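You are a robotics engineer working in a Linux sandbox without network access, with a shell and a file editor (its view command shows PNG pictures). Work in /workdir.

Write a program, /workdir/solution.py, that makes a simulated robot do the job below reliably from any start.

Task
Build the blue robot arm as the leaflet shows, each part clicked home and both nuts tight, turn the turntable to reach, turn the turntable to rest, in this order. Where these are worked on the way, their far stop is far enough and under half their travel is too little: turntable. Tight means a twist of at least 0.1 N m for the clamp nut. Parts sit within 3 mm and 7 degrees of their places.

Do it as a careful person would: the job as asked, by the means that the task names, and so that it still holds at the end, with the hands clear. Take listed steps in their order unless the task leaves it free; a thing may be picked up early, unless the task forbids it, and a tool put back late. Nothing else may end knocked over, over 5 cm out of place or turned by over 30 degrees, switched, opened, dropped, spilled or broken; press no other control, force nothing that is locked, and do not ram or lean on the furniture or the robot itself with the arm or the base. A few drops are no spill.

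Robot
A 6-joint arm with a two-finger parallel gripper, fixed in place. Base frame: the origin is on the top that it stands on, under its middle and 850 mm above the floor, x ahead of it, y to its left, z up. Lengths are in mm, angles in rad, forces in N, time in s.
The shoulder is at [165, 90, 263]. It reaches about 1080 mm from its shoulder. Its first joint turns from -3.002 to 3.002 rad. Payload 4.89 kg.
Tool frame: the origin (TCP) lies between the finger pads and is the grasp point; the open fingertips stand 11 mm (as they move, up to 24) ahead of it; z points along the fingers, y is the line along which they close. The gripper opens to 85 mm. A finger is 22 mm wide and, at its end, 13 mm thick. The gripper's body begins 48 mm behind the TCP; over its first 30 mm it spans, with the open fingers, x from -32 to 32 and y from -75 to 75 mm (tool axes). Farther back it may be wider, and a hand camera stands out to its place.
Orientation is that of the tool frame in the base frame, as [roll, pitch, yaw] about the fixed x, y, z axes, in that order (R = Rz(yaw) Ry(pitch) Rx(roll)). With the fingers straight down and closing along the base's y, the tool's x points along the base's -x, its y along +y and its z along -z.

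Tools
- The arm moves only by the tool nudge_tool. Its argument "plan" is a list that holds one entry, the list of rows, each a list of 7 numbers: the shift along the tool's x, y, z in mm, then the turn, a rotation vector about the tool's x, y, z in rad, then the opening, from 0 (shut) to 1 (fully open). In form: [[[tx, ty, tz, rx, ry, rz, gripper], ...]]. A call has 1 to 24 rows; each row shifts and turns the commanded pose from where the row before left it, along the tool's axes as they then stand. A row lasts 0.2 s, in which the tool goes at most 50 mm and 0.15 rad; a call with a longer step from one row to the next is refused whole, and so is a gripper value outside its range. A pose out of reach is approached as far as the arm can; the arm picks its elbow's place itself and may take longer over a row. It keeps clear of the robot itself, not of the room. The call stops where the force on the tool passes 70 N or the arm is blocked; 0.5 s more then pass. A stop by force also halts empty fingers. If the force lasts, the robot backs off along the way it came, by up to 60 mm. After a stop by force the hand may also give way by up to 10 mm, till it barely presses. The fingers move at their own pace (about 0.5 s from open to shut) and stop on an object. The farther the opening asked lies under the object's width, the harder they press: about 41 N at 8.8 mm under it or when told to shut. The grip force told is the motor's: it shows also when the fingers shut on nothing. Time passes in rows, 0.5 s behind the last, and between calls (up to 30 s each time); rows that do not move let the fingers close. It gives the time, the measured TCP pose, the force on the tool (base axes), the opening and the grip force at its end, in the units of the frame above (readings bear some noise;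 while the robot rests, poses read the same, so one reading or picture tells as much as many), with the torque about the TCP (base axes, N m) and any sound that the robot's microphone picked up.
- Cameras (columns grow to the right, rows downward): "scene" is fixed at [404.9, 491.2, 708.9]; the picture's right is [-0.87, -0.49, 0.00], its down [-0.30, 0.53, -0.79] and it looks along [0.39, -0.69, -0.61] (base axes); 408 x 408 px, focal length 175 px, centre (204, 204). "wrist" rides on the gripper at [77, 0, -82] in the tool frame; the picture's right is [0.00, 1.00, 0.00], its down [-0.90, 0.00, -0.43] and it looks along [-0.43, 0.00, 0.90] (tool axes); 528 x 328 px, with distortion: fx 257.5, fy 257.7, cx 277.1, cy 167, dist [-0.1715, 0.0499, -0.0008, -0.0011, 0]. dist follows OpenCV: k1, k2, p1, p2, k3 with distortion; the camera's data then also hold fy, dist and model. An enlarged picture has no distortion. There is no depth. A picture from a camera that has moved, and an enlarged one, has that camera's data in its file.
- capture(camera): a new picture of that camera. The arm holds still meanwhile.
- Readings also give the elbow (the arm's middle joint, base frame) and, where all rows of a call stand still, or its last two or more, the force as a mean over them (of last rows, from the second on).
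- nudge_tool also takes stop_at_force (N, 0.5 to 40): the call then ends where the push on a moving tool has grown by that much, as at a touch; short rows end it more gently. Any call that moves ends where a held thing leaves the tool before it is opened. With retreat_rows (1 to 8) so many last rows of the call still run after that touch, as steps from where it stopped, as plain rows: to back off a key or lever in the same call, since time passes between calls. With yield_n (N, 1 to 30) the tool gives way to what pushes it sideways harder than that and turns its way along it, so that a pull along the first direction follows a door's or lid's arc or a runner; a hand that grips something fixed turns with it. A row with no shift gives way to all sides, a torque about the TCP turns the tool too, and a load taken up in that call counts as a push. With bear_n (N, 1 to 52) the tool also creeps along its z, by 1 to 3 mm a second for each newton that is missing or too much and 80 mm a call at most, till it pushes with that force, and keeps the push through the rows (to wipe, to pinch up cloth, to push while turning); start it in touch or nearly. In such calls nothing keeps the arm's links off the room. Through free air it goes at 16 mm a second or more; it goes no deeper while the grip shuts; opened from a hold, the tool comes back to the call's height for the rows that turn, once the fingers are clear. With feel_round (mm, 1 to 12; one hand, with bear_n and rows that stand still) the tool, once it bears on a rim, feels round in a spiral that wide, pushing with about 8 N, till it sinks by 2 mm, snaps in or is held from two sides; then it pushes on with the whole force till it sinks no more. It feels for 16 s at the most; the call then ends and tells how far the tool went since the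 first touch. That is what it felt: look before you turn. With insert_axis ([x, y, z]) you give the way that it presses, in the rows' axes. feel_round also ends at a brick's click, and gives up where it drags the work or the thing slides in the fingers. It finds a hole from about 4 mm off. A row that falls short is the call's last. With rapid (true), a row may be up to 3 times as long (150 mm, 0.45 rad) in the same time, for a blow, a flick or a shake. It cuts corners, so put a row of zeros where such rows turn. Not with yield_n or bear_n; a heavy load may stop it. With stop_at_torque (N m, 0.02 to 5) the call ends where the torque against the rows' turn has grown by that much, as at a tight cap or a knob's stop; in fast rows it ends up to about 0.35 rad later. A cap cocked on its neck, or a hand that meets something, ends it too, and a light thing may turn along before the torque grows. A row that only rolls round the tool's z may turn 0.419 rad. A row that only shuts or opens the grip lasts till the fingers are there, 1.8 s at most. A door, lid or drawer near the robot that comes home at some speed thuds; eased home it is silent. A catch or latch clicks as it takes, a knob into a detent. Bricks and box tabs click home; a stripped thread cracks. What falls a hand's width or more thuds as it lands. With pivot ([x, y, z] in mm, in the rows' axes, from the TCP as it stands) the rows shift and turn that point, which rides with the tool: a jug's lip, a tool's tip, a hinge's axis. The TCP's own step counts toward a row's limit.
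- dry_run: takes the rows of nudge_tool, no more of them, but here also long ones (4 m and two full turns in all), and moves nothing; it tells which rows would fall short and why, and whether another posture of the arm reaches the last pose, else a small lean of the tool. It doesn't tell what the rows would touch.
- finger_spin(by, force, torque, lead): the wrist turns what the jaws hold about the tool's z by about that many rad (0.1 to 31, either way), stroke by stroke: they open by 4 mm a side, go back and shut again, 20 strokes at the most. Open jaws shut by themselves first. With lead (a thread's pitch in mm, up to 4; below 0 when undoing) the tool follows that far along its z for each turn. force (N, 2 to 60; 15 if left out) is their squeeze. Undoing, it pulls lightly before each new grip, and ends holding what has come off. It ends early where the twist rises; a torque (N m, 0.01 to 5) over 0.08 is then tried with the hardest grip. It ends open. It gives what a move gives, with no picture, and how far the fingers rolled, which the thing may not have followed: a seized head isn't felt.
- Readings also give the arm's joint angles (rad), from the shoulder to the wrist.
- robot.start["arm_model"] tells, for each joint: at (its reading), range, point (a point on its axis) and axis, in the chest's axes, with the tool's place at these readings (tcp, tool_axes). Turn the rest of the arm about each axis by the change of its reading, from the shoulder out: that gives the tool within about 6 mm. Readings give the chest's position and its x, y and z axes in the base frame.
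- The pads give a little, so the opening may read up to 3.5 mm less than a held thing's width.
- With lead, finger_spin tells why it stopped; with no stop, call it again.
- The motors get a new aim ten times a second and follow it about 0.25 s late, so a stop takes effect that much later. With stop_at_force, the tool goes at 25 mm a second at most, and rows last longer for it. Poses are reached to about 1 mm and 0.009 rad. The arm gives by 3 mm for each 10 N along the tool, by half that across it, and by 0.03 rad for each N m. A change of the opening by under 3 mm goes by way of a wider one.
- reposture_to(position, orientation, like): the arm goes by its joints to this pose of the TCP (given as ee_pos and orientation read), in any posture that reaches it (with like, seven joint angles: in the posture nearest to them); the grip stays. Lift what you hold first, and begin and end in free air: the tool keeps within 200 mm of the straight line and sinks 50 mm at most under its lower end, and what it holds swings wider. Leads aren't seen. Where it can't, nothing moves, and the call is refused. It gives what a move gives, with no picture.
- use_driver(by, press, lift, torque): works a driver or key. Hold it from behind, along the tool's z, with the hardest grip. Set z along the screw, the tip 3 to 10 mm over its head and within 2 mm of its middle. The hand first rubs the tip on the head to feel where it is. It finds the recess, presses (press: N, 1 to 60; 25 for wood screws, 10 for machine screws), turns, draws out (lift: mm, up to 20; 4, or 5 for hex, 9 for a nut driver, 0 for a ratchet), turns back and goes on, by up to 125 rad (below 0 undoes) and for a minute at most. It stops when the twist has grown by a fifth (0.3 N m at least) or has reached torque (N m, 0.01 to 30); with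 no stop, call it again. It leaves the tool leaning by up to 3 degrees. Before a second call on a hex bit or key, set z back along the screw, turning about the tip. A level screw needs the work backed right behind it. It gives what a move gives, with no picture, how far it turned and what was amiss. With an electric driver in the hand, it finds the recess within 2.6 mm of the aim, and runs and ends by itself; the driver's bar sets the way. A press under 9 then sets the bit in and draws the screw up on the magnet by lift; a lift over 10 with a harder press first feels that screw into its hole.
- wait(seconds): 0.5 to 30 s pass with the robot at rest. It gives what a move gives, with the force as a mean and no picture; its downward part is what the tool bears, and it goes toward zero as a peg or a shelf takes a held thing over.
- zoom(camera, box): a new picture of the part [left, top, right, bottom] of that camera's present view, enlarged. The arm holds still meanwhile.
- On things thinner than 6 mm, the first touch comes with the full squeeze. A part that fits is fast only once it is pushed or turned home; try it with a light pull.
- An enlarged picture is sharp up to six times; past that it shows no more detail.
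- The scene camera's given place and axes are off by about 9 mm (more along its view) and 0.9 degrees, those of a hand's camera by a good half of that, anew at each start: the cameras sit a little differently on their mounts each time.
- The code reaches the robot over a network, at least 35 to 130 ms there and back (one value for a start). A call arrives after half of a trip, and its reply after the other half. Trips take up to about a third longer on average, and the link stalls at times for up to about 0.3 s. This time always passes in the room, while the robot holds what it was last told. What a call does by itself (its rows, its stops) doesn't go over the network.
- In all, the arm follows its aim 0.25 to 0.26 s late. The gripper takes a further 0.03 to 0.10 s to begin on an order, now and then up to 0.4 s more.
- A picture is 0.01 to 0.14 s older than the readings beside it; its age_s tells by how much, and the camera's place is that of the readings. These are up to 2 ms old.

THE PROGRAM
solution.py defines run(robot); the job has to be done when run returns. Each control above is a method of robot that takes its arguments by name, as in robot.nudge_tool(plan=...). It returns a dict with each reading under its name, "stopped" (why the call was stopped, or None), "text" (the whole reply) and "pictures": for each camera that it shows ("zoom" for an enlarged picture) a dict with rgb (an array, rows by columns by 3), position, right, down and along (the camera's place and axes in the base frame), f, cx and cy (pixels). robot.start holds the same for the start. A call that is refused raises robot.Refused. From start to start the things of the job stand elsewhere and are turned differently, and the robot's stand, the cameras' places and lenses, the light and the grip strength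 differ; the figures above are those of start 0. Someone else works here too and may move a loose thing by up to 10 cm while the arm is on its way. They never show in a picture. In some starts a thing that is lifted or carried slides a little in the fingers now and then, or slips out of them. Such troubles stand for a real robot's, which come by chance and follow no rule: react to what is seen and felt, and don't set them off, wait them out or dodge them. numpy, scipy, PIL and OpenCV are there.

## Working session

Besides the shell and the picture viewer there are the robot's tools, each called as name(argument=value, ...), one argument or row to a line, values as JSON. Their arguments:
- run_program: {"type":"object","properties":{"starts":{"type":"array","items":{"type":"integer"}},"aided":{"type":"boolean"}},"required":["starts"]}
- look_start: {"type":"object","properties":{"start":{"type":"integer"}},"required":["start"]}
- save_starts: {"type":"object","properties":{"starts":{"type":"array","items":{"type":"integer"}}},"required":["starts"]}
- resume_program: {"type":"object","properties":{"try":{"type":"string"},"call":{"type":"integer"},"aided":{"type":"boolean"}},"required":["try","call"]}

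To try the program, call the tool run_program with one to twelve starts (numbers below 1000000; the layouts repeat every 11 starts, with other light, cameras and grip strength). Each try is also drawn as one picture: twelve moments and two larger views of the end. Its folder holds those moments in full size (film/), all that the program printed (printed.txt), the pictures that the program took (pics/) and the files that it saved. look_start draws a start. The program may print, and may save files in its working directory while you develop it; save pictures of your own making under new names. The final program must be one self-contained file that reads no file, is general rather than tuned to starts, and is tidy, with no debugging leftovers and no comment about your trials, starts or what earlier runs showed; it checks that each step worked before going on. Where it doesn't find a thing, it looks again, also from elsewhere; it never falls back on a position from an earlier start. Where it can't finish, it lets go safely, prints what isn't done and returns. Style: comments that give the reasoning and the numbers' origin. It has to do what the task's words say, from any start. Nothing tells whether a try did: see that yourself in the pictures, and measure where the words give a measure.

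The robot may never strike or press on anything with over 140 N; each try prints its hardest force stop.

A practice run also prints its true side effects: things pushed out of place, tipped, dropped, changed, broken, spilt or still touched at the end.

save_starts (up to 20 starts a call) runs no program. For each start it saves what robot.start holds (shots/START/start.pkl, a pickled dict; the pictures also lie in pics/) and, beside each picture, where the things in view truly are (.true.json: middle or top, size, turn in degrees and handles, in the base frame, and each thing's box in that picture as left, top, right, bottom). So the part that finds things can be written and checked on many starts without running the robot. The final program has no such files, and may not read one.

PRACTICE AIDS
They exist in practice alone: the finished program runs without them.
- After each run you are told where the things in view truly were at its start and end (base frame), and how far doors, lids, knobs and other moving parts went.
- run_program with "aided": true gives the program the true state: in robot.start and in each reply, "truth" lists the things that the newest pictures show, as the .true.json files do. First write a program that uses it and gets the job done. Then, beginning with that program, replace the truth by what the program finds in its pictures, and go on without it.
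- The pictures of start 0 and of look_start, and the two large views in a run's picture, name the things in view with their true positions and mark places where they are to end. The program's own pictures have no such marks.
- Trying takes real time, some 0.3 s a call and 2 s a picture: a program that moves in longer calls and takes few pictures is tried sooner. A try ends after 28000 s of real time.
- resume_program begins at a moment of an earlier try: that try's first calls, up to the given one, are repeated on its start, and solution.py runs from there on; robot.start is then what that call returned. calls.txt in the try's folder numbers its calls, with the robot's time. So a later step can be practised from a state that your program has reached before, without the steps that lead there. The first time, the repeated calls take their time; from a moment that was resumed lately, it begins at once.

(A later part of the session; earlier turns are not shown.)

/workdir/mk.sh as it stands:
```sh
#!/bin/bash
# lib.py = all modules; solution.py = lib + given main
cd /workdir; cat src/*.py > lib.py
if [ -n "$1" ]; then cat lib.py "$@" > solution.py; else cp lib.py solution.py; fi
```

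run_program(
  starts=[116,117,118,119,120,121,122,123,124,125,126,127],
)

```text
start 116: the program ran to its end; ended at 1441 s after 726 calls; force stops 0; side effects: none; picture: runs/041_start116/film.png
truly, at the start (base frame, mm): robot arm base middle [959.0, 208.0, 31.0], turned -2.0 degrees; clamp bar middle [486.0, 129.0, 4.0], turned -40.0 degrees; control board middle [908.0, 88.0, 18.0], turned -145.0 degrees; battery pack middle [899.0, -88.0, 18.0], turned -49.0 degrees; shoulder servo middle [594.0, 83.0, 27.0], turned -51.0 degrees; clamp nut middle [516.0, 24.0, 15.0], turned 14.0 degrees; upper arm middle [714.0, -48.0, 27.0], turned -24.0 degrees; elbow servo middle [437.0, 13.0, 18.0], turned 30.0 degrees; servo clip middle [410.0, -50.0, 13.0], turned 177.0 degrees; forearm middle [628.0, -50.0, 28.0], turned 176.0 degrees; claw plate middle [812.0, 52.0, 19.0], turned 90.0 degrees; claw finger middle [922.0, -21.0, 14.0], turned 7.0 degrees; claw finger middle [805.0, -52.0, 14.0], turned 0.0 degrees; turntable middle [943.0, 212.0, 68.0], turned to 0.0 degrees (shut 0.0, open 120.0); servo horn middle [222.0, 249.0, 71.0], turned to -0.0 degrees (shut -92.0, open 92.0); battery pack middle [288.0, 241.0, 46.0], turned 0.0 degrees
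truly, at the end (base frame, mm): robot arm base middle [915.0, 199.0, 31.0], turned -2.0 degrees; clamp bar middle [900.0, 215.0, 93.0], turned -2.0 degrees; control board middle [998.0, 174.0, 26.0], turned -2.0 degrees; battery pack middle [998.0, 228.0, 21.0], turned -2.0 degrees; shoulder servo middle [899.0, 201.0, 88.0], turned -2.0 degrees; clamp nut middle [866.0, 216.0, 104.0], turned -60.0 degrees; clamp nut middle [934.0, 214.0, 104.0], turned 166.0 degrees; upper arm middle [879.0, 193.0, 145.0], turned -3.0 degrees; elbow servo middle [877.0, 188.0, 209.0], turned -2.0 degrees; servo clip middle [877.0, 202.0, 199.0], turned -2.0 degrees; forearm middle [818.0, 172.0, 228.0], turned -2.0 degrees; claw plate middle [741.0, 175.0, 242.0], turned -2.0 degrees; claw servo middle [741.0, 175.0, 251.0], turned -2.0 degrees; claw finger middle [690.0, 194.0, 242.0], turned -1.0 degrees; claw finger middle [689.0, 160.0, 242.0], turned -2.0 degrees; turntable middle [900.0, 202.0, 68.0], turned to 0.0 degrees (shut 0.0, open 120.0)
truly, parts that move: turntable turns from 0 (shut) to 120 (open) degrees: 0 at the start, 0 to 120 on the way, 0 at the end; servo horn turns from -92 (shut) to 92 (open) degrees: -0 at the start, -0 to -0 on the way, -0 at the end; boards drawer slides from 0 (shut) to 118 (open) mm: 0 at the start, 0 to 0 on the way, 0 at the end; proto drawer slides from 0 (shut) to 118 (open) mm: 0 at the start, 0 to 0 on the way, 0 at the end; fifth-lowest-row far-right drawer slides from 0 (shut) to 118 (open) mm: 4 at the start, 4 to 4 on the way, 4 at the end; sweep button slides from 0 (shut) to 3 (open) mm: -0 at the start, -0 to -0 on the way, -0 at the end; servo tester switch turns from -12 (shut) to 12 (open) degrees: -12 at the start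, -12 to -12 on the way, -12 at the end; motors drawer slides from 0 (shut) to 118 (open) mm: 0 at the start, 0 to 0 on the way, 0 at the end
elbow servo: it no longer lies where it did
The arm is built, and was turned to REACH and to REST.

start 117: the program ran to its end; ended at 1309 s after 695 calls; force stops 0; side effects: none; picture: runs/041_start117/film.png
truly, at the start (base frame, mm): robot arm base middle [867.0, 200.0, 31.0], turned -3.0 degrees; clamp bar middle [858.0, 41.0, 9.0], turned -179.0 degrees; control board middle [965.0, 53.0, 10.0], turned 121.0 degrees; battery pack middle [619.0, -89.0, 18.0], turned 79.0 degrees; shoulder servo middle [519.0, 128.0, 19.0], turned 85.0 degrees; clamp nut middle [308.0, 65.0, 7.0], turned 26.0 degrees; upper arm middle [421.0, 69.0, 27.0], turned 110.0 degrees; elbow servo middle [358.0, -35.0, 18.0], turned -103.0 degrees; servo clip middle [555.0, -46.0, 21.0], turned 121.0 degrees; forearm middle [719.0, -85.0, 28.0], turned -164.0 degrees; claw plate middle [712.0, 56.0, 19.0], turned 3.0 degrees; claw servo middle [459.0, -100.0, 15.0], turned -61.0 degrees; claw finger middle [722.0, 0.0, 14.0], turned 179.0 degrees; claw finger middle [604.0, 105.0, 10.0], turned -167.0 degrees; turntable middle [851.0, 204.0, 68.0], turned to 0.0 degrees (shut 0.0, open 120.0); plywood parts board middle [610.0, 5.0, 12.0], turned 0.0 degrees
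truly, at the end (base frame, mm): robot arm base middle [866.0, 201.0, 31.0], turned -3.0 degrees; clamp bar middle [851.0, 218.0, 93.0], turned 177.0 degrees; control board middle [948.0, 174.0, 26.0], turned -3.0 degrees; battery pack middle [950.0, 228.0, 21.0], turned -3.0 degrees; shoulder servo middle [850.0, 203.0, 88.0], turned -3.0 degrees; clamp nut middle [817.0, 220.0, 104.0], turned -11.0 degrees; clamp nut middle [885.0, 216.0, 104.0], turned 165.0 degrees; upper arm middle [830.0, 196.0, 145.0], turned -4.0 degrees; elbow servo middle [827.0, 190.0, 209.0], turned -3.0 degrees; servo clip middle [828.0, 205.0, 199.0], turned 176.0 degrees; forearm middle [768.0, 177.0, 228.0], turned -4.0 degrees; claw plate middle [692.0, 182.0, 242.0], turned -4.0 degrees; claw servo middle [691.0, 182.0, 251.0], turned -4.0 degrees; claw finger middle [641.0, 202.0, 242.0], turned -4.0 degrees; claw finger middle [638.0, 168.0, 242.0], turned -4.0 degrees; turntable middle [850.0, 205.0, 68.0], turned to 0.0 degrees (shut 0.0, open 120.0)
truly, parts that move: turntable turns from 0 (shut) to 120 (open) degrees: 0 at the start, 0 to 120 on the way, 0 at the end; sweep button slides from 0 (shut) to 3 (open) mm: -0 at the start, -0 to -0 on the way, -0 at the end
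The arm is built, and was turned to REACH and to REST.

start 118: the program ran to its end; ended at 1414 s after 689 calls; force stops 0; side effects: none; picture: runs/041_start118/film.png
truly, at the start (base frame, mm): robot arm base middle [885.0, 205.0, 31.0], turned 0.0 degrees; clamp bar middle [562.0, -51.0, 12.0], turned -64.0 degrees; shoulder servo middle [575.0, 131.0, 19.0], turned 166.0 degrees; clamp nut middle [726.0, 52.0, 15.0], turned 46.0 degrees; upper arm middle [685.0, 97.0, 27.0], turned -71.0 degrees; elbow servo middle [460.0, 131.0, 18.0], turned 163.0 degrees; servo clip middle [876.0, -69.0, 17.0], turned -112.0 degrees; forearm middle [429.0, -34.0, 20.0], turned -138.0 degrees; claw plate middle [1075.0, 20.0, 11.0], turned 25.0 degrees; claw servo middle [796.0, 93.0, 23.0], turned 43.0 degrees; claw finger middle [713.0, -58.0, 14.0], turned 0.0 degrees; turntable middle [869.0, 208.0, 68.0], turned to 0.0 degrees (shut 0.0, open 120.0)
truly, at the end (base frame, mm): robot arm base middle [884.0, 206.0, 31.0], turned 0.0 degrees; clamp bar middle [868.0, 222.0, 93.0], turned 0.0 degrees; control board middle [967.0, 184.0, 26.0], turned 0.0 degrees; battery pack middle [966.0, 238.0, 21.0], turned 0.0 degrees; shoulder servo middle [868.0, 207.0, 88.0], turned 0.0 degrees; clamp nut middle [834.0, 222.0, 104.0], turned 29.0 degrees; clamp nut middle [902.0, 222.0, 104.0], turned 133.0 degrees; upper arm middle [848.0, 199.0, 145.0], turned -1.0 degrees; elbow servo middle [846.0, 193.0, 209.0], turned 0.0 degrees; servo clip middle [846.0, 208.0, 199.0], turned 0.0 degrees; forearm middle [788.0, 176.0, 228.0], turned -1.0 degrees; claw plate middle [711.0, 177.0, 242.0], turned 0.0 degrees; claw servo middle [711.0, 177.0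, 251.0], turned 0.0 degrees; claw finger middle [659.0, 194.0, 242.0], turned -1.0 degrees; claw finger middle [659.0, 160.0, 242.0], turned 0.0 degrees; turntable middle [868.0, 209.0, 68.0], turned to 0.0 degrees (shut 0.0, open 120.0)
truly, parts that move: turntable turns from 0 (shut) to 120 (open) degrees: 0 at the start, 0 to 120 on the way, 0 at the end; proto drawer slides from 0 (shut) to 118 (open) mm: 0 at the start, 0 to 0 on the way, 0 at the end; fifth-lowest-row far-right drawer slides from 0 (shut) to 118 (open) mm: 4 at the start, 4 to 4 on the way, 4 at the end; fifth-lowest-row seventh-from-left drawer slides from 0 (shut) to 118 (open) mm: 0 at the start, 0 to 0 on the way, 0 at the end; motors drawer slides from 0 (shut) to 118 (open) mm: 0 at the start, 0 to 0 on the way, 0 at the end; servo angle dial turns from -90 (shut) to 90 (open) degrees: -0 at the start, -0 to -0 on the way, -0 at the end; batteries drawer slides from 0 (shut) to 118 (open) mm: 0 at the start, 0 to 0 on the way, 0 at the end; servos drawer slides from 0 (shut) to 118 (open) mm: 0 at the start, 0 to 0 on the way, 0 at the end
The arm is built, and was turned to REACH and to REST.

start 119: the program ran to its end; ended at 1523 s after 770 calls; force stops 0; side effects: none; picture: runs/041_start119/film.png
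truly, at the start (base frame, mm): robot arm base middle [885.0, 205.0, 31.0], turned 0.0 degrees; clamp bar middle [703.0, 108.0, 10.0], turned 70.0 degrees; control board middle [1037.0, 71.0, 10.0], turned 175.0 degrees; battery pack middle [889.0, -93.0, 17.0], turned 43.0 degrees; shoulder servo middle [500.0, -73.0, 27.0], turned 164.0 degrees; clamp nut middle [463.0, 123.0, 7.0], turned 25.0 degrees; clamp nut middle [411.0, -20.0, 7.0], turned 136.0 degrees; upper arm middle [444.0, 58.0, 23.0], turned -119.0 degrees; elbow servo middle [601.0, -9.0, 26.0], turned -5.0 degrees; forearm middle [596.0, -109.0, 10.0], turned 152.0 degrees; claw plate middle [863.0, 44.0, 19.0], turned 88.0 degrees; claw servo middle [816.0, 112.0, 15.0], turned 81.0 degrees; claw finger middle [756.0, -3.0, 14.0], turned 4.0 degrees; claw finger middle [994.0, -52.0, 6.0], turned 140.0 degrees; turntable middle [869.0, 208.0, 68.0], turned to 0.0 degrees (shut 0.0, open 120.0); battery pack middle [288.0, 241.0, 46.0], turned 0.0 degrees
truly, at the end (base frame, mm): robot arm base middle [884.0, 206.0, 31.0], turned 0.0 degrees; clamp bar middle [867.0, 222.0, 93.0], turned 0.0 degrees; control board middle [967.0, 184.0, 26.0], turned 0.0 degrees; battery pack middle [966.0, 238.0, 21.0], turned 0.0 degrees; shoulder servo middle [868.0, 207.0, 88.0], turned 0.0 degrees; clamp nut middle [902.0, 222.0, 104.0], turned -11.0 degrees; clamp nut middle [834.0, 221.0, 104.0], turned 134.0 degrees; upper arm middle [848.0, 198.0, 145.0], turned 0.0 degrees; elbow servo middle [846.0, 193.0, 209.0], turned 0.0 degrees; servo clip middle [846.0, 207.0, 199.0], turned 0.0 degrees; forearm middle [788.0, 175.0, 228.0], turned 0.0 degrees; claw plate middle [711.0, 175.0, 242.0], turned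 0.0 degrees; claw servo middle [711.0, 175.0, 251.0], turned 0.0 degrees; claw finger middle [659.0, 192.0, 242.0], turned 0.0 degrees; claw finger middle [659.0, 158.0, 242.0], turned -1.0 degrees; turntable middle [868.0, 209.0, 68.0], turned to 0.0 degrees (shut 0.0, open 120.0)
truly, parts that move: turntable turns from 0 (shut) to 120 (open) degrees: 0 at the start, 0 to 120 on the way, 0 at the end; sweep button slides from 0 (shut) to 3 (open) mm: -0 at the start, -0 to -0 on the way, -0 at the end
upper arm: it no longer lies where it did
The arm is built, and was turned to REACH and to REST.

start 120: the program ran to its end; ended at 1498 s after 748 calls; force stops 0; side effects: none; picture: runs/041_start120/film.png
truly, at the start (base frame, mm): robot arm base middle [885.0, 205.0, 31.0], turned 0.0 degrees; clamp bar middle [415.0, 101.0, 4.0], turned 61.0 degrees; control board middle [896.0, 52.0, 18.0], turned 88.0 degrees; battery pack middle [909.0, -60.0, 19.0], turned -65.0 degrees; shoulder servo middle [515.0, 112.0, 23.0], turned 102.0 degrees; clamp nut middle [466.0, -59.0, 8.0], turned -84.0 degrees; upper arm middle [521.0, -11.0, 27.0], turned -45.0 degrees; elbow servo middle [419.0, -20.0, 18.0], turned -21.0 degrees; servo clip middle [723.0, 127.0, 13.0], turned 21.0 degrees; forearm middle [726.0, -52.0, 28.0], turned 55.0 degrees; claw plate middle [820.0, -14.0, 19.0], turned -100.0 degrees; claw servo middle [645.0, 125.0, 15.0], turned 156.0 degrees; claw finger middle [805.0, 105.0, 10.0], turned 177.0 degrees; turntable middle [869.0, 208.0, 68.0], turned to 0.0 degrees (shut 0.0, open 120.0); servo horn middle [222.0, 249.0, 71.0], turned to -0.0 degrees (shut -92.0, open 92.0); battery pack middle [288.0,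 241.0, 46.0], turned 0.0 degrees
truly, at the end (base frame, mm): robot arm base middle [885.0, 205.0, 31.0], turned 0.0 degrees; clamp bar middle [869.0, 222.0, 93.0], turned -1.0 degrees; control board middle [968.0, 184.0, 26.0], turned -1.0 degrees; battery pack middle [967.0, 238.0, 21.0], turned 0.0 degrees; shoulder servo middle [869.0, 207.0, 88.0], turned 0.0 degrees; clamp nut middle [835.0, 221.0, 104.0], turned 113.0 degrees; clamp nut middle [903.0, 221.0, 104.0], turned -102.0 degrees; upper arm middle [849.0, 198.0, 145.0], turned -1.0 degrees; elbow servo middle [846.0, 193.0, 209.0], turned -1.0 degrees; servo clip middle [847.0, 207.0, 199.0], turned 180.0 degrees; forearm middle [788.0, 176.0, 228.0], turned 0.0 degrees; claw plate middle [711.0, 176.0, 242.0], turned -1.0 degrees; claw servo middle [711.0, 176.0, 251.0], turned -1.0 degrees; claw finger middle [659.0, 194.0, 242.0], turned -1.0 degrees; claw finger middle [659.0, 160.0, 242.0], turned 0.0 degrees; turntable middle [869.0, 208.0, 68.0], turned to 0.0 degrees (shut 0.0, open 120.0)
truly, parts that move: turntable turns from 0 (shut) to 120 (open) degrees: 0 at the start, 0 to 120 on the way, 0 at the end; servo horn turns from -92 (shut) to 92 (open) degrees: -0 at the start, -0 to -0 on the way, -0 at the end; boards drawer slides from 0 (shut) to 118 (open) mm: 0 at the start, 0 to 0 on the way, 0 at the end; proto drawer slides from 0 (shut) to 118 (open) mm: 0 at the start, 0 to 0 on the way, 0 at the end; sweep button slides from 0 (shut) to 3 (open) mm: -0 at the start, -0 to -0 on the way, -0 at the end; servo tester switch turns from -12 (shut) to 12 (open) degrees: -12 at the start, -12 to -12 on the way, -12 at the end; fifth-lowest-row seventh-from-left drawer slides from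 0 (shut) to 118 (open) mm: 0 at the start, 0 to 0 on the way, 0 at the end
The arm is built, and was turned to REACH and to REST.

start 121: the program ran to its end; ended at 1388 s after 715 calls; force stops 0; side effects: none; picture: runs/041_start121/film.png
truly, at the start (base frame, mm): robot arm base middle [885.0, 205.0, 31.0], turned 0.0 degrees; clamp bar middle [700.0, 71.0, 12.0], turned -3.0 degrees; control board middle [996.0, 20.0, 10.0], turned -62.0 degrees; battery pack middle [919.0, -79.0, 19.0], turned 81.0 degrees; shoulder servo middle [604.0, 106.0, 24.0], turned -144.0 degrees; clamp nut middle [1074.0, -26.0, 7.0], turned -64.0 degrees; clamp nut middle [541.0, 5.0, 15.0], turned 59.0 degrees; upper arm middle [486.0, 73.0, 25.0], turned 153.0 degrees; elbow servo middle [601.0, -9.0, 26.0], turned -5.0 degrees; servo clip middle [467.0, -48.0, 17.0], turned 9.0 degrees; forearm middle [661.0, -100.0, 20.0], turned 179.0 degrees; claw plate middle [812.0, 56.0, 19.0], turned 3.0 degrees; claw servo middle [707.0, 113.0, 15.0], turned -156.0 degrees; claw finger middle [809.0, -78.0, 14.0], turned 131.0 degrees; claw finger middle [744.0, -17.0, 14.0], turned -4.0 degrees; turntable middle [869.0, 208.0, 68.0], turned to 0.0 degrees (shut 0.0, open 120.0)
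truly, at the end (base frame, mm): robot arm base middle [884.0, 205.0, 31.0], turned 0.0 degrees; clamp bar middle [869.0, 222.0, 93.0], turned 0.0 degrees; control board middle [967.0, 184.0, 26.0], turned 0.0 degrees; battery pack middle [966.0, 238.0, 22.0], turned 0.0 degrees; shoulder servo middle [868.0, 207.0, 88.0], turned 0.0 degrees; clamp nut middle [834.0, 221.0, 104.0], turned -161.0 degrees; clamp nut middle [902.0, 221.0, 104.0], turned 44.0 degrees; upper arm middle [848.0, 198.0, 145.0], turned 0.0 degrees; elbow servo middle [846.0, 193.0, 209.0], turned 0.0 degrees; servo clip middle [846.0, 207.0, 199.0], turned -180.0 degrees; forearm middle [788.0, 175.0, 228.0], turned 0.0 degrees; claw plate middle [711.0, 175.0, 242.0], turned 0.0 degrees; claw servo middle [711.0, 175.0, 251.0], turned 0.0 degrees; claw finger middle [659.0, 192.0, 242.0], turned 0.0 degrees; claw finger middle [659.0, 158.0, 242.0], turned 0.0 degrees; turntable middle [868.0, 209.0, 68.0], turned to 0.0 degrees (shut 0.0, open 120.0)
truly, parts that move: turntable turns from 0 (shut) to 120 (open) degrees: 0 at the start, 0 to 120 on the way, 0 at the end
elbow servo: it slipped out of the fingers
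The arm is built, and was turned to REACH and to REST.

start 122: the program ran to its end; ended at 1760 s after 873 calls; force stops 0; side effects: none; picture: runs/041_start122/film.png
truly, at the start (base frame, mm): robot arm base middle [771.0, -481.0, 31.0], turned -45.0 degrees; clamp bar middle [785.0, -751.0, 4.0], turned -66.0 degrees; control board middle [737.0, -610.0, 10.0], turned 165.0 degrees; battery pack middle [565.0, -559.0, 19.0], turned 1.0 degrees; shoulder servo middle [486.0, -331.0, 24.0], turned -15.0 degrees; clamp nut middle [482.0, -534.0, 15.0], turned 172.0 degrees; upper arm middle [317.0, -308.0, 19.0], turned -70.0 degrees; elbow servo middle [363.0, -204.0, 18.0], turned 167.0 degrees; servo clip middle [268.0, -263.0, 13.0], turned -83.0 degrees; forearm middle [380.0, -513.0, 26.0], turned 157.0 degrees; claw plate middle [563.0, -437.0, 19.0], turned 170.0 degrees; claw servo middle [472.0, -622.0, 15.0], turned -166.0 degrees; claw finger middle [359.0, -365.0, 14.0], turned 122.0 degrees; claw finger middle [605.0, -666.0, 14.0], turned -110.0 degrees; turntable middle [762.0, -467.0, 68.0], turned to 0.0 degrees (shut 0.0, open 120.0); sweep button middle [339.0, -74.0, 33.0], slid to -0.0 (shut 0.0, open 3.0)
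truly, at the end (base frame, mm): robot arm base middle [771.0, -480.0, 31.0], turned -45.0 degrees; clamp bar middle [770.0, -457.0, 93.0], turned -46.0 degrees; control board middle [814.0, -554.0, 26.0], turned -44.0 degrees; battery pack middle [851.0, -515.0, 21.0], turned -45.0 degrees; shoulder servo middle [760.0, -468.0, 88.0], turned -45.0 degrees; clamp nut middle [746.0, -433.0, 104.0], turned -174.0 degrees; clamp nut middle [795.0, -481.0, 104.0], turned 168.0 degrees; upper arm middle [740.0, -459.0, 145.0], turned -46.0 degrees; elbow servo middle [735.0, -462.0, 209.0], turned -45.0 degrees; servo clip middle [745.0, -452.0, 199.0], turned -45.0 degrees; forearm middle [682.0, -433.0, 228.0], turned -45.0 degrees; claw plate middle [627.0, -378.0, 242.0], turned -45.0 degrees; claw servo middle [627.0, -378.0, 251.0], turned -45.0 degrees; claw finger middle [602.0, -329.0, 242.0], turned -45.0 degrees; claw finger middle [578.0, -354.0, 242.0], turned -45.0 degrees; turntable middle [761.0, -466.0, 68.0], turned to 0.0 degrees (shut 0.0, open 120.0)
truly, parts that move: turntable turns from 0 (shut) to 120 (open) degrees: 0 at the start, 0 to 120 on the way, 0 at the end; sweep button slides from 0 (shut) to 3 (open) mm: -0 at the start, -0 to -0 on the way, -0 at the end; relays drawer slides from 0 (shut) to 118 (open) mm: 0 at the start, 0 to 0 on the way, 0 at the end; fifth-lowest-row far-right drawer slides from 0 (shut) to 118 (open) mm: 4 at the start, 4 to 4 on the way, 4 at the end; proto drawer slides from 0 (shut) to 118 (open) mm: 0 at the start, 0 to 0 on the way, 0 at the end
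battery pack: it slipped out of the fingers
shoulder servo: it slipped out of the fingers
servo clip: it no longer lies where it did
forearm: as it is held now, the fingers would be in the way
forearm: it slipped out of the fingers
The arm is built, and was turned to REACH and to REST.

start 123: the program ran to its end; ended at 1318 s after 675 calls; force stops 0; side effects: none; picture: runs/041_start123/film.png
truly, at the start (base frame, mm): robot arm base middle [885.0, 205.0, 31.0], turned 0.0 degrees; clamp bar middle [447.0, -101.0, 4.0], turned -5.0 degrees; control board middle [914.0, 78.0, 18.0], turned -80.0 degrees; battery pack middle [861.0, -67.0, 19.0], turned 19.0 degrees; shoulder servo middle [426.0, 126.0, 19.0], turned 71.0 degrees; clamp nut middle [934.0, -23.0, 15.0], turned 81.0 degrees; clamp nut middle [592.0, -109.0, 7.0], turned -123.0 degrees; upper arm middle [521.0, 110.0, 23.0], turned 91.0 degrees; elbow servo middle [584.0, 62.0, 26.0], turned -168.0 degrees; servo clip middle [666.0, 127.0, 13.0], turned -2.0 degrees; forearm middle [505.0, -35.0, 28.0], turned -30.0 degrees; claw plate middle [830.0, 70.0, 19.0], turned 148.0 degrees; claw servo middle [683.0, 40.0, 23.0], turned 179.0 degrees; claw finger middle [696.0, -15.0, 14.0], turned 24.0 degrees; claw finger middle [735.0, 118.0, 11.0], turned 83.0 degrees; turntable middle [869.0, 208.0, 68.0], turned to 0.0 degrees (shut 0.0, open 120.0)
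truly, at the end (base frame, mm): robot arm base middle [884.0, 206.0, 31.0], turned 0.0 degrees; clamp bar middle [869.0, 221.0, 93.0], turned 0.0 degrees; control board middle [967.0, 184.0, 26.0], turned 0.0 degrees; battery pack middle [966.0, 238.0, 21.0], turned 0.0 degrees; shoulder servo middle [868.0, 207.0, 88.0], turned 0.0 degrees; clamp nut middle [834.0, 221.0, 104.0], turned 110.0 degrees; clamp nut middle [902.0, 222.0, 104.0], turned -76.0 degrees; upper arm middle [848.0, 199.0, 145.0], turned 0.0 degrees; elbow servo middle [846.0, 193.0, 209.0], turned 0.0 degrees; servo clip middle [846.0, 208.0, 199.0], turned 0.0 degrees; forearm middle [788.0, 176.0, 228.0], turned 0.0 degrees; claw plate middle [711.0, 176.0, 242.0], turned 0.0 degrees; claw servo middle [711.0, 176.0, 251.0], turned 0.0 degrees; claw finger middle [659.0, 193.0, 242.0], turned -1.0 degrees; claw finger middle [659.0, 159.0, 242.0], turned 0.0 degrees; turntable middle [868.0, 209.0, 68.0], turned to 0.0 degrees (shut 0.0, open 120.0)
truly, parts that move: turntable turns from 0 (shut) to 120 (open) degrees: 0 at the start, 0 to 120 on the way, 0 at the end
The arm is built, and was turned to REACH and to REST.

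start 124: the program ran to its end; ended at 1518 s after 706 calls; force stops 0; side effects: none; picture: runs/041_start124/film.png
truly, at the start (base frame, mm): robot arm base middle [771.0, -481.0, 31.0], turned -45.0 degrees; clamp bar middle [552.0, -410.0, 11.0], turned 29.0 degrees; control board middle [595.0, -583.0, 18.0], turned 61.0 degrees; battery pack middle [567.0, -658.0, 19.0], turned 131.0 degrees; shoulder servo middle [476.0, -607.0, 25.0], turned 137.0 degrees; upper arm middle [352.0, -327.0, 25.0], turned -2.0 degrees; elbow servo middle [490.0, -346.0, 24.0], turned 173.0 degrees; servo clip middle [494.0, -472.0, 21.0], turned 35.0 degrees; forearm middle [372.0, -434.0, 28.0], turned 62.0 degrees; claw plate middle [835.0, -706.0, 11.0], turned 170.0 degrees; claw servo middle [614.0, -436.0, 15.0], turned -63.0 degrees; claw finger middle [735.0, -653.0, 6.0], turned -55.0 degrees; claw finger middle [664.0, -537.0, 14.0], turned 177.0 degrees; turntable middle [762.0, -467.0, 68.0], turned to 0.0 degrees (shut 0.0, open 120.0); small capacitor middle [727.0, 88.0, 261.0], turned -45.0 degrees; relays drawer middle [749.0, 126.0, 307.0], slid to 0.0 (shut 0.0, open 118.0)
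truly, at the end (base frame, mm): robot arm base middle [771.0, -480.0, 31.0], turned -45.0 degrees; clamp bar middle [771.0, -457.0, 93.0], turned -45.0 degrees; control board middle [814.0, -554.0, 26.0], turned -45.0 degrees; battery pack middle [852.0, -515.0, 22.0], turned -45.0 degrees; shoulder servo middle [761.0, -467.0, 88.0], turned -45.0 degrees; clamp nut middle [747.0, -433.0, 104.0], turned 110.0 degrees; clamp nut middle [795.0, -481.0, 104.0], turned -39.0 degrees; upper arm middle [740.0, -459.0, 145.0], turned -45.0 degrees; elbow servo middle [735.0, -462.0, 209.0], turned -44.0 degrees; servo clip middle [745.0, -451.0, 199.0], turned 135.0 degrees; forearm middle [681.0, -434.0, 228.0], turned -45.0 degrees; claw plate middle [627.0, -380.0, 242.0], turned -44.0 degrees; claw servo middle [626.0, -379.0, 251.0], turned -44.0 degrees; claw finger middle [601.0, -331.0, 242.0], turned -45.0 degrees; claw finger middle [577.0, -355.0, 242.0], turned -44.0 degrees; turntable middle [762.0, -466.0, 68.0], turned to 0.0 degrees (shut 0.0, open 120.0)
truly, parts that move: turntable turns from 0 (shut) to 120 (open) degrees: 0 at the start, 0 to 120 on the way, 0 at the end; relays drawer slides from 0 (shut) to 118 (open) mm: 0 at the start, 0 to 0 on the way, 0 at the end; boards drawer slides from 0 (shut) to 118 (open) mm: 0 at the start, 0 to 0 on the way, 0 at the end; servo angle dial turns from -90 (shut) to 90 (open) degrees: -0 at the start, -0 to -0 on the way, -0 at the end; proto drawer slides from 0 (shut) to 118 (open) mm: 0 at the start, 0 to 0 on the way, 0 at the end; wire drawer slides from 0 (shut) to 118 (open) mm: 0 at the start, 0 to 0 on the way, 0 at the end
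The arm is built, and was turned to REACH and to REST.

start 125: the program ran to its end; ended at 1445 s after 752 calls; force stops 0; side effects: none; picture: runs/041_start125/film.png
truly, at the start (base frame, mm): robot arm base middle [885.0, 205.0, 31.0], turned 0.0 degrees; clamp bar middle [719.0, 1.0, 12.0], turned -143.0 degrees; control board middle [674.0, 128.0, 10.0], turned 13.0 degrees; battery pack middle [1052.0, -49.0, 11.0], turned -68.0 degrees; shoulder servo middle [811.0, -84.0, 27.0], turned -88.0 degrees; clamp nut middle [474.0, 12.0, 7.0], turned 162.0 degrees; clamp nut middle [748.0, -110.0, 7.0], turned -57.0 degrees; upper arm middle [459.0, 78.0, 23.0], turned 79.0 degrees; elbow servo middle [418.0, 21.0, 18.0], turned -163.0 degrees; servo clip middle [568.0, -16.0, 21.0], turned -152.0 degrees; forearm middle [632.0, -118.0, 7.0], turned -165.0 degrees; claw plate middle [1022.0, 65.0, 11.0], turned -161.0 degrees; claw finger middle [848.0, 71.0, 14.0], turned 73.0 degrees; turntable middle [869.0, 208.0, 68.0], turned to 0.0 degrees (shut 0.0, open 120.0); servo horn middle [222.0, 249.0, 71.0], turned to -0.0 degrees (shut -92.0, open 92.0); battery pack middle [288.0, 241.0, 46.0], turned 0.0 degrees
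truly, at the end (base frame, mm): robot arm base middle [884.0, 206.0, 31.0], turned 0.0 degrees; clamp bar middle [869.0, 221.0, 93.0], turned -180.0 degrees; control board middle [967.0, 184.0, 26.0], turned 0.0 degrees; battery pack middle [966.0, 238.0, 21.0], turned 0.0 degrees; shoulder servo middle [868.0, 207.0, 88.0], turned 0.0 degrees; clamp nut middle [902.0, 222.0, 104.0], turned 151.0 degrees; clamp nut middle [834.0, 221.0, 104.0], turned -22.0 degrees; upper arm middle [848.0, 198.0, 145.0], turned 0.0 degrees; elbow servo middle [846.0, 193.0, 209.0], turned 0.0 degrees; servo clip middle [846.0, 207.0, 199.0], turned 0.0 degrees; forearm middle [788.0, 175.0, 228.0], turned 0.0 degrees; claw plate middle [711.0, 175.0, 242.0], turned 0.0 degrees; claw servo middle [711.0, 175.0, 251.0], turned 0.0 degrees; claw finger middle [659.0, 192.0, 242.0], turned 0.0 degrees; claw finger middle [659.0, 158.0, 242.0], turned 0.0 degrees; turntable middle [868.0, 209.0, 68.0], turned to 0.0 degrees (shut 0.0, open 120.0)
truly, parts that move: turntable turns from 0 (shut) to 120 (open) degrees: 0 at the start, 0 to 120 on the way, 0 at the end; servo horn turns from -92 (shut) to 92 (open) degrees: -0 at the start, -0 to -0 on the way, -0 at the end; relays drawer slides from 0 (shut) to 118 (open) mm: 0 at the start, 0 to 0 on the way, 0 at the end; boards drawer slides from 0 (shut) to 118 (open) mm: 0 at the start, 0 to 0 on the way, 0 at the end; proto drawer slides from 0 (shut) to 118 (open) mm: 0 at the start, 0 to 0 on the way, 0 at the end; fifth-lowest-row far-right drawer slides from 0 (shut) to 118 (open) mm: 4 at the start, 4 to 4 on the way, 4 at the end; sweep button slides from 0 (shut) to 3 (open) mm: -0 at the start, -0 to -0 on the way, -0 at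 the end; servo tester switch turns from -12 (shut) to 12 (open) degrees: -12 at the start, -12 to -12 on the way, -12 at the end
The arm is built, and was turned to REACH and to REST.

start 126: the program ran to its end; ended at 1456 s after 717 calls; force stops 0; side effects: none; picture: runs/041_start126/film.png
truly, at the start (base frame, mm): robot arm base middle [885.0, 205.0, 31.0], turned 0.0 degrees; clamp bar middle [1030.0, 37.0, 4.0], turned 98.0 degrees; control board middle [896.0, 52.0, 18.0], turned 88.0 degrees; battery pack middle [927.0, -17.0, 19.0], turned 38.0 degrees; shoulder servo middle [574.0, 106.0, 25.0], turned 32.0 degrees; clamp nut middle [482.0, 123.0, 7.0], turned 177.0 degrees; upper arm middle [670.0, 117.0, 23.0], turned -54.0 degrees; elbow servo middle [700.0, -16.0, 26.0], turned -65.0 degrees; servo clip middle [447.0, 41.0, 13.0], turned -170.0 degrees; forearm middle [697.0, -97.0, 20.0], turned 175.0 degrees; claw plate middle [793.0, 76.0, 19.0], turned 163.0 degrees; claw finger middle [525.0, -13.0, 14.0], turned -70.0 degrees; claw finger middle [805.0, -52.0, 14.0], turned 0.0 degrees; turntable middle [869.0, 208.0, 68.0], turned to 0.0 degrees (shut 0.0, open 120.0); relays drawer middle [441.0, 619.0, 307.0], slid to 0.0 (shut 0.0, open 118.0); micro servo middle [441.0, 574.0, 211.0], turned 35.0 degrees
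truly, at the end (base frame, mm): robot arm base middle [884.0, 205.0, 31.0], turned 0.0 degrees; clamp bar middle [869.0, 221.0, 93.0], turned 179.0 degrees; control board middle [967.0, 183.0, 26.0], turned 0.0 degrees; battery pack middle [967.0, 237.0, 21.0], turned 0.0 degrees; shoulder servo middle [868.0, 207.0, 88.0], turned 0.0 degrees; clamp nut middle [835.0, 221.0, 104.0], turned 24.0 degrees; clamp nut middle [903.0, 221.0, 104.0], turned -178.0 degrees; upper arm middle [848.0, 198.0, 145.0], turned 0.0 degrees; elbow servo middle [846.0, 193.0, 209.0], turned 0.0 degrees; servo clip middle [846.0, 207.0, 199.0], turned 0.0 degrees; forearm middle [788.0, 176.0, 228.0], turned 0.0 degrees; claw plate middle [711.0, 176.0, 242.0], turned 0.0 degrees; claw servo middle [711.0, 176.0, 251.0], turned 0.0 degrees; claw finger middle [659.0, 193.0, 242.0], turned 0.0 degrees; claw finger middle [659.0, 159.0, 242.0], turned 0.0 degrees; turntable middle [868.0, 208.0, 68.0], turned to 0.0 degrees (shut 0.0, open 120.0)
truly, parts that move: turntable turns from 0 (shut) to 120 (open) degrees: 0 at the start, 0 to 120 on the way, 0 at the end; relays drawer slides from 0 (shut) to 118 (open) mm: 0 at the start, 0 to 0 on the way, 0 at the end; boards drawer slides from 0 (shut) to 118 (open) mm: 0 at the start, 0 to 0 on the way, 0 at the end; proto drawer slides from 0 (shut) to 118 (open) mm: 0 at the start, 0 to 0 on the way, 0 at the end; fifth-lowest-row far-right drawer slides from 0 (shut) to 118 (open) mm: 4 at the start, 4 to 4 on the way, 4 at the end; sweep button slides from 0 (shut) to 3 (open) mm: -0 at the start, -0 to -0 on the way, -0 at the end; servo tester switch turns from -12 (shut) to 12 (open) degrees: -12 at the start, -12 to -12 on the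 way, -12 at the end; motors drawer slides from 0 (shut) to 118 (open) mm: 0 at the start, 0 to 0 on the way, 0 at the end
The arm is built, and was turned to REACH and to REST.

start 127: the program ran to its end; ended at 1336 s after 698 calls; force stops 0; side effects: none; picture: runs/041_start127/film.png
truly, at the start (base frame, mm): robot arm base middle [959.0, 208.0, 31.0], turned -2.0 degrees; clamp bar middle [486.0, 129.0, 4.0], turned -40.0 degrees; control board middle [908.0, 88.0, 18.0], turned -145.0 degrees; battery pack middle [899.0, -88.0, 18.0], turned -49.0 degrees; shoulder servo middle [594.0, 83.0, 27.0], turned -51.0 degrees; clamp nut middle [516.0, 24.0, 15.0], turned 14.0 degrees; clamp nut middle [947.0, 29.0, 7.0], turned 97.0 degrees; upper arm middle [714.0, -48.0, 27.0], turned -24.0 degrees; elbow servo middle [437.0, 13.0, 18.0], turned 30.0 degrees; servo clip middle [410.0, -50.0, 13.0], turned 177.0 degrees; forearm middle [628.0, -50.0, 28.0], turned 176.0 degrees; claw plate middle [812.0, 52.0, 19.0], turned 90.0 degrees; claw servo middle [694.0, -102.0, 15.0], turned 50.0 degrees; claw finger middle [922.0, -21.0, 14.0], turned 7.0 degrees; claw finger middle [805.0, -52.0, 14.0], turned 0.0 degrees; turntable middle [943.0, 212.0, 68.0], turned to 0.0 degrees (shut 0.0, open 120.0)
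truly, at the end (base frame, mm): robot arm base middle [916.0, 199.0, 31.0], turned -2.0 degrees; clamp bar middle [900.0, 215.0, 93.0], turned -2.0 degrees; control board middle [998.0, 174.0, 26.0], turned -2.0 degrees; battery pack middle [999.0, 228.0, 22.0], turned -2.0 degrees; shoulder servo middle [900.0, 201.0, 88.0], turned -2.0 degrees; clamp nut middle [934.0, 214.0, 104.0], turned -56.0 degrees; clamp nut middle [866.0, 217.0, 104.0], turned 77.0 degrees; upper arm middle [880.0, 193.0, 145.0], turned -3.0 degrees; elbow servo middle [877.0, 188.0, 209.0], turned -2.0 degrees; servo clip middle [878.0, 202.0, 199.0], turned -2.0 degrees; forearm middle [819.0, 172.0, 228.0], turned -2.0 degrees; claw plate middle [742.0, 175.0, 242.0], turned -2.0 degrees; claw servo middle [742.0, 175.0, 251.0], turned -1.0 degrees; claw finger middle [690.0, 194.0, 242.0], turned -3.0 degrees; claw finger middle [689.0, 159.0, 242.0], turned -2.0 degrees; turntable middle [900.0, 203.0, 68.0], turned to 0.0 degrees (shut 0.0, open 120.0)
truly, parts that move: turntable turns from 0 (shut) to 120 (open) degrees: 0 at the start, 0 to 120 on the way, 0 at the end
The arm is built, and was turned to REACH and to REST.
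```

```bash
cd /workdir && for s in $(seq 116 127); do f=runs/041_start$s/log.txt; echo "$s snaps $(grep -o 'snap' $f | wc -l) pops $(grep -o 'pop' $f | wc -l) home $(grep -c 'home True' $f) nothome $(grep -c 'home False' $f) bears $(grep -c bear_n $f) twist $(grep -E "nudge_.*torque" $f | wc -l) thuds $(grep -o 'thud' $f | wc -l) end $(grep '^ *[0-9]* turned' $f | awk '{print $4}' | xargs)"; done
for s in 91 93 94 95 96 97 98 99 100 101 102 103; do f=runs/038_start$s/log.txt; echo -n "$(grep -c bear_n $f)/$(grep -c 'home False' $f) "; done; echo
python3 - <<'EOF'
import numpy as np
# base yaw, shoulder servo middle, both fingers' middles (true, at the end)
D={116:(-1.7,(899,201),(690,194),(689,160)),117:(-3.5,(850,203),(641,202),(638,168)),118:(0,(868,207),(659,194),(659,160)),119:(0,(868,207),(659,192),(659,158)),
120:(0,(869,207),(659,194),(659,160)),121:(0,(868,207),(659,192),(659,158)),122:(-45,(760,-468),(602,-329),(578,-354)),123:(0,(868,207),(659,193),(659,159)),
124:(-45,(761,-467),(601,-331),(577,-355)),125:(0,(868,207),(659,192),(659,158)),126:(0,(868,207),(659,193),(659,159)),127:(-1.7,(900,201),(690,194),(689,159))}
for s,(y,p,a,b) in D.items():
    t=np.radians(y); v=(np.array(a)+b)/2-p
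    print(s, round(-np.sin(t)*v[0]+np.cos(t)*v[1]+32,1), end=' | ')
EOF
./mk.sh && python3 -c "import solution" && cp solution.py solution_041_final.py && diff solution.py solution_039_final.py; grep -nE "open\(['\"]|pickle|truth|import os|LOGF" solution.py
```

```text
116 snaps 11 pops 0 home 12 nothome 0 bears 3 twist 2 thuds 0 end 119.5 -0.6
117 snaps 11 pops 0 home 12 nothome 0 bears 4 twist 2 thuds 0 end 119.3 -0.7
118 snaps 11 pops 0 home 12 nothome 0 bears 1 twist 2 thuds 0 end 119.0 -0.9
119 snaps 11 pops 0 home 12 nothome 0 bears 5 twist 2 thuds 0 end 119.7 -0.3
120 snaps 11 pops 0 home 12 nothome 0 bears 2 twist 2 thuds 0 end 119.1 -1.0
121 snaps 11 pops 0 home 12 nothome 0 bears 4 twist 2 thuds 0 end 119.8 -0.4
122 snaps 11 pops 0 home 12 nothome 0 bears 3 twist 2 thuds 2 end 119.4 -0.7
123 snaps 11 pops 0 home 12 nothome 0 bears 5 twist 2 thuds 0 end 119.3 -0.7
124 snaps 11 pops 0 home 12 nothome 0 bears 1 twist 2 thuds 0 end 119.9 -0.2
125 snaps 11 pops 0 home 12 nothome 0 bears 2 twist 2 thuds 0 end 119.5 -0.5
126 snaps 11 pops 0 home 12 nothome 0 bears 4 twist 2 thuds 0 end 119.4 -0.6
127 snaps 11 pops 0 home 12 nothome 0 bears 3 twist 2 thuds 0 end 119.5 -0.3
6/0 4/0 3/0 4/0 5/0 8/0 6/0 4/0 1/0 2/0 2/0 7/0 
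116 1.8 | 117 1.2 | 118 2.0 | 119 0.0 | 120 2.0 | 121 0.0 | 122 1.2 | 123 1.0 | 124 -1.9 | 125 0.0 | 126 1.0 | 127 1.3 | 2271,2274c2271
<             # A joint keeps the turn that it has as it clicks, and such turns add up along the arm. The turntable cannot
<             # pass its stop, so a seeming turn past it is not handed on, as far as a joint's play (0.02 rad) allows.
<             squared = pose(turn=np.clip(-bench.turned, 0, 0.02) * Z)
<             return raised(bench.seat_of(part) @ squared @ way_round @ inv(self.H), height)
---
>             return raised(bench.seat_of(part) @ way_round @ inv(self.H), height)
```

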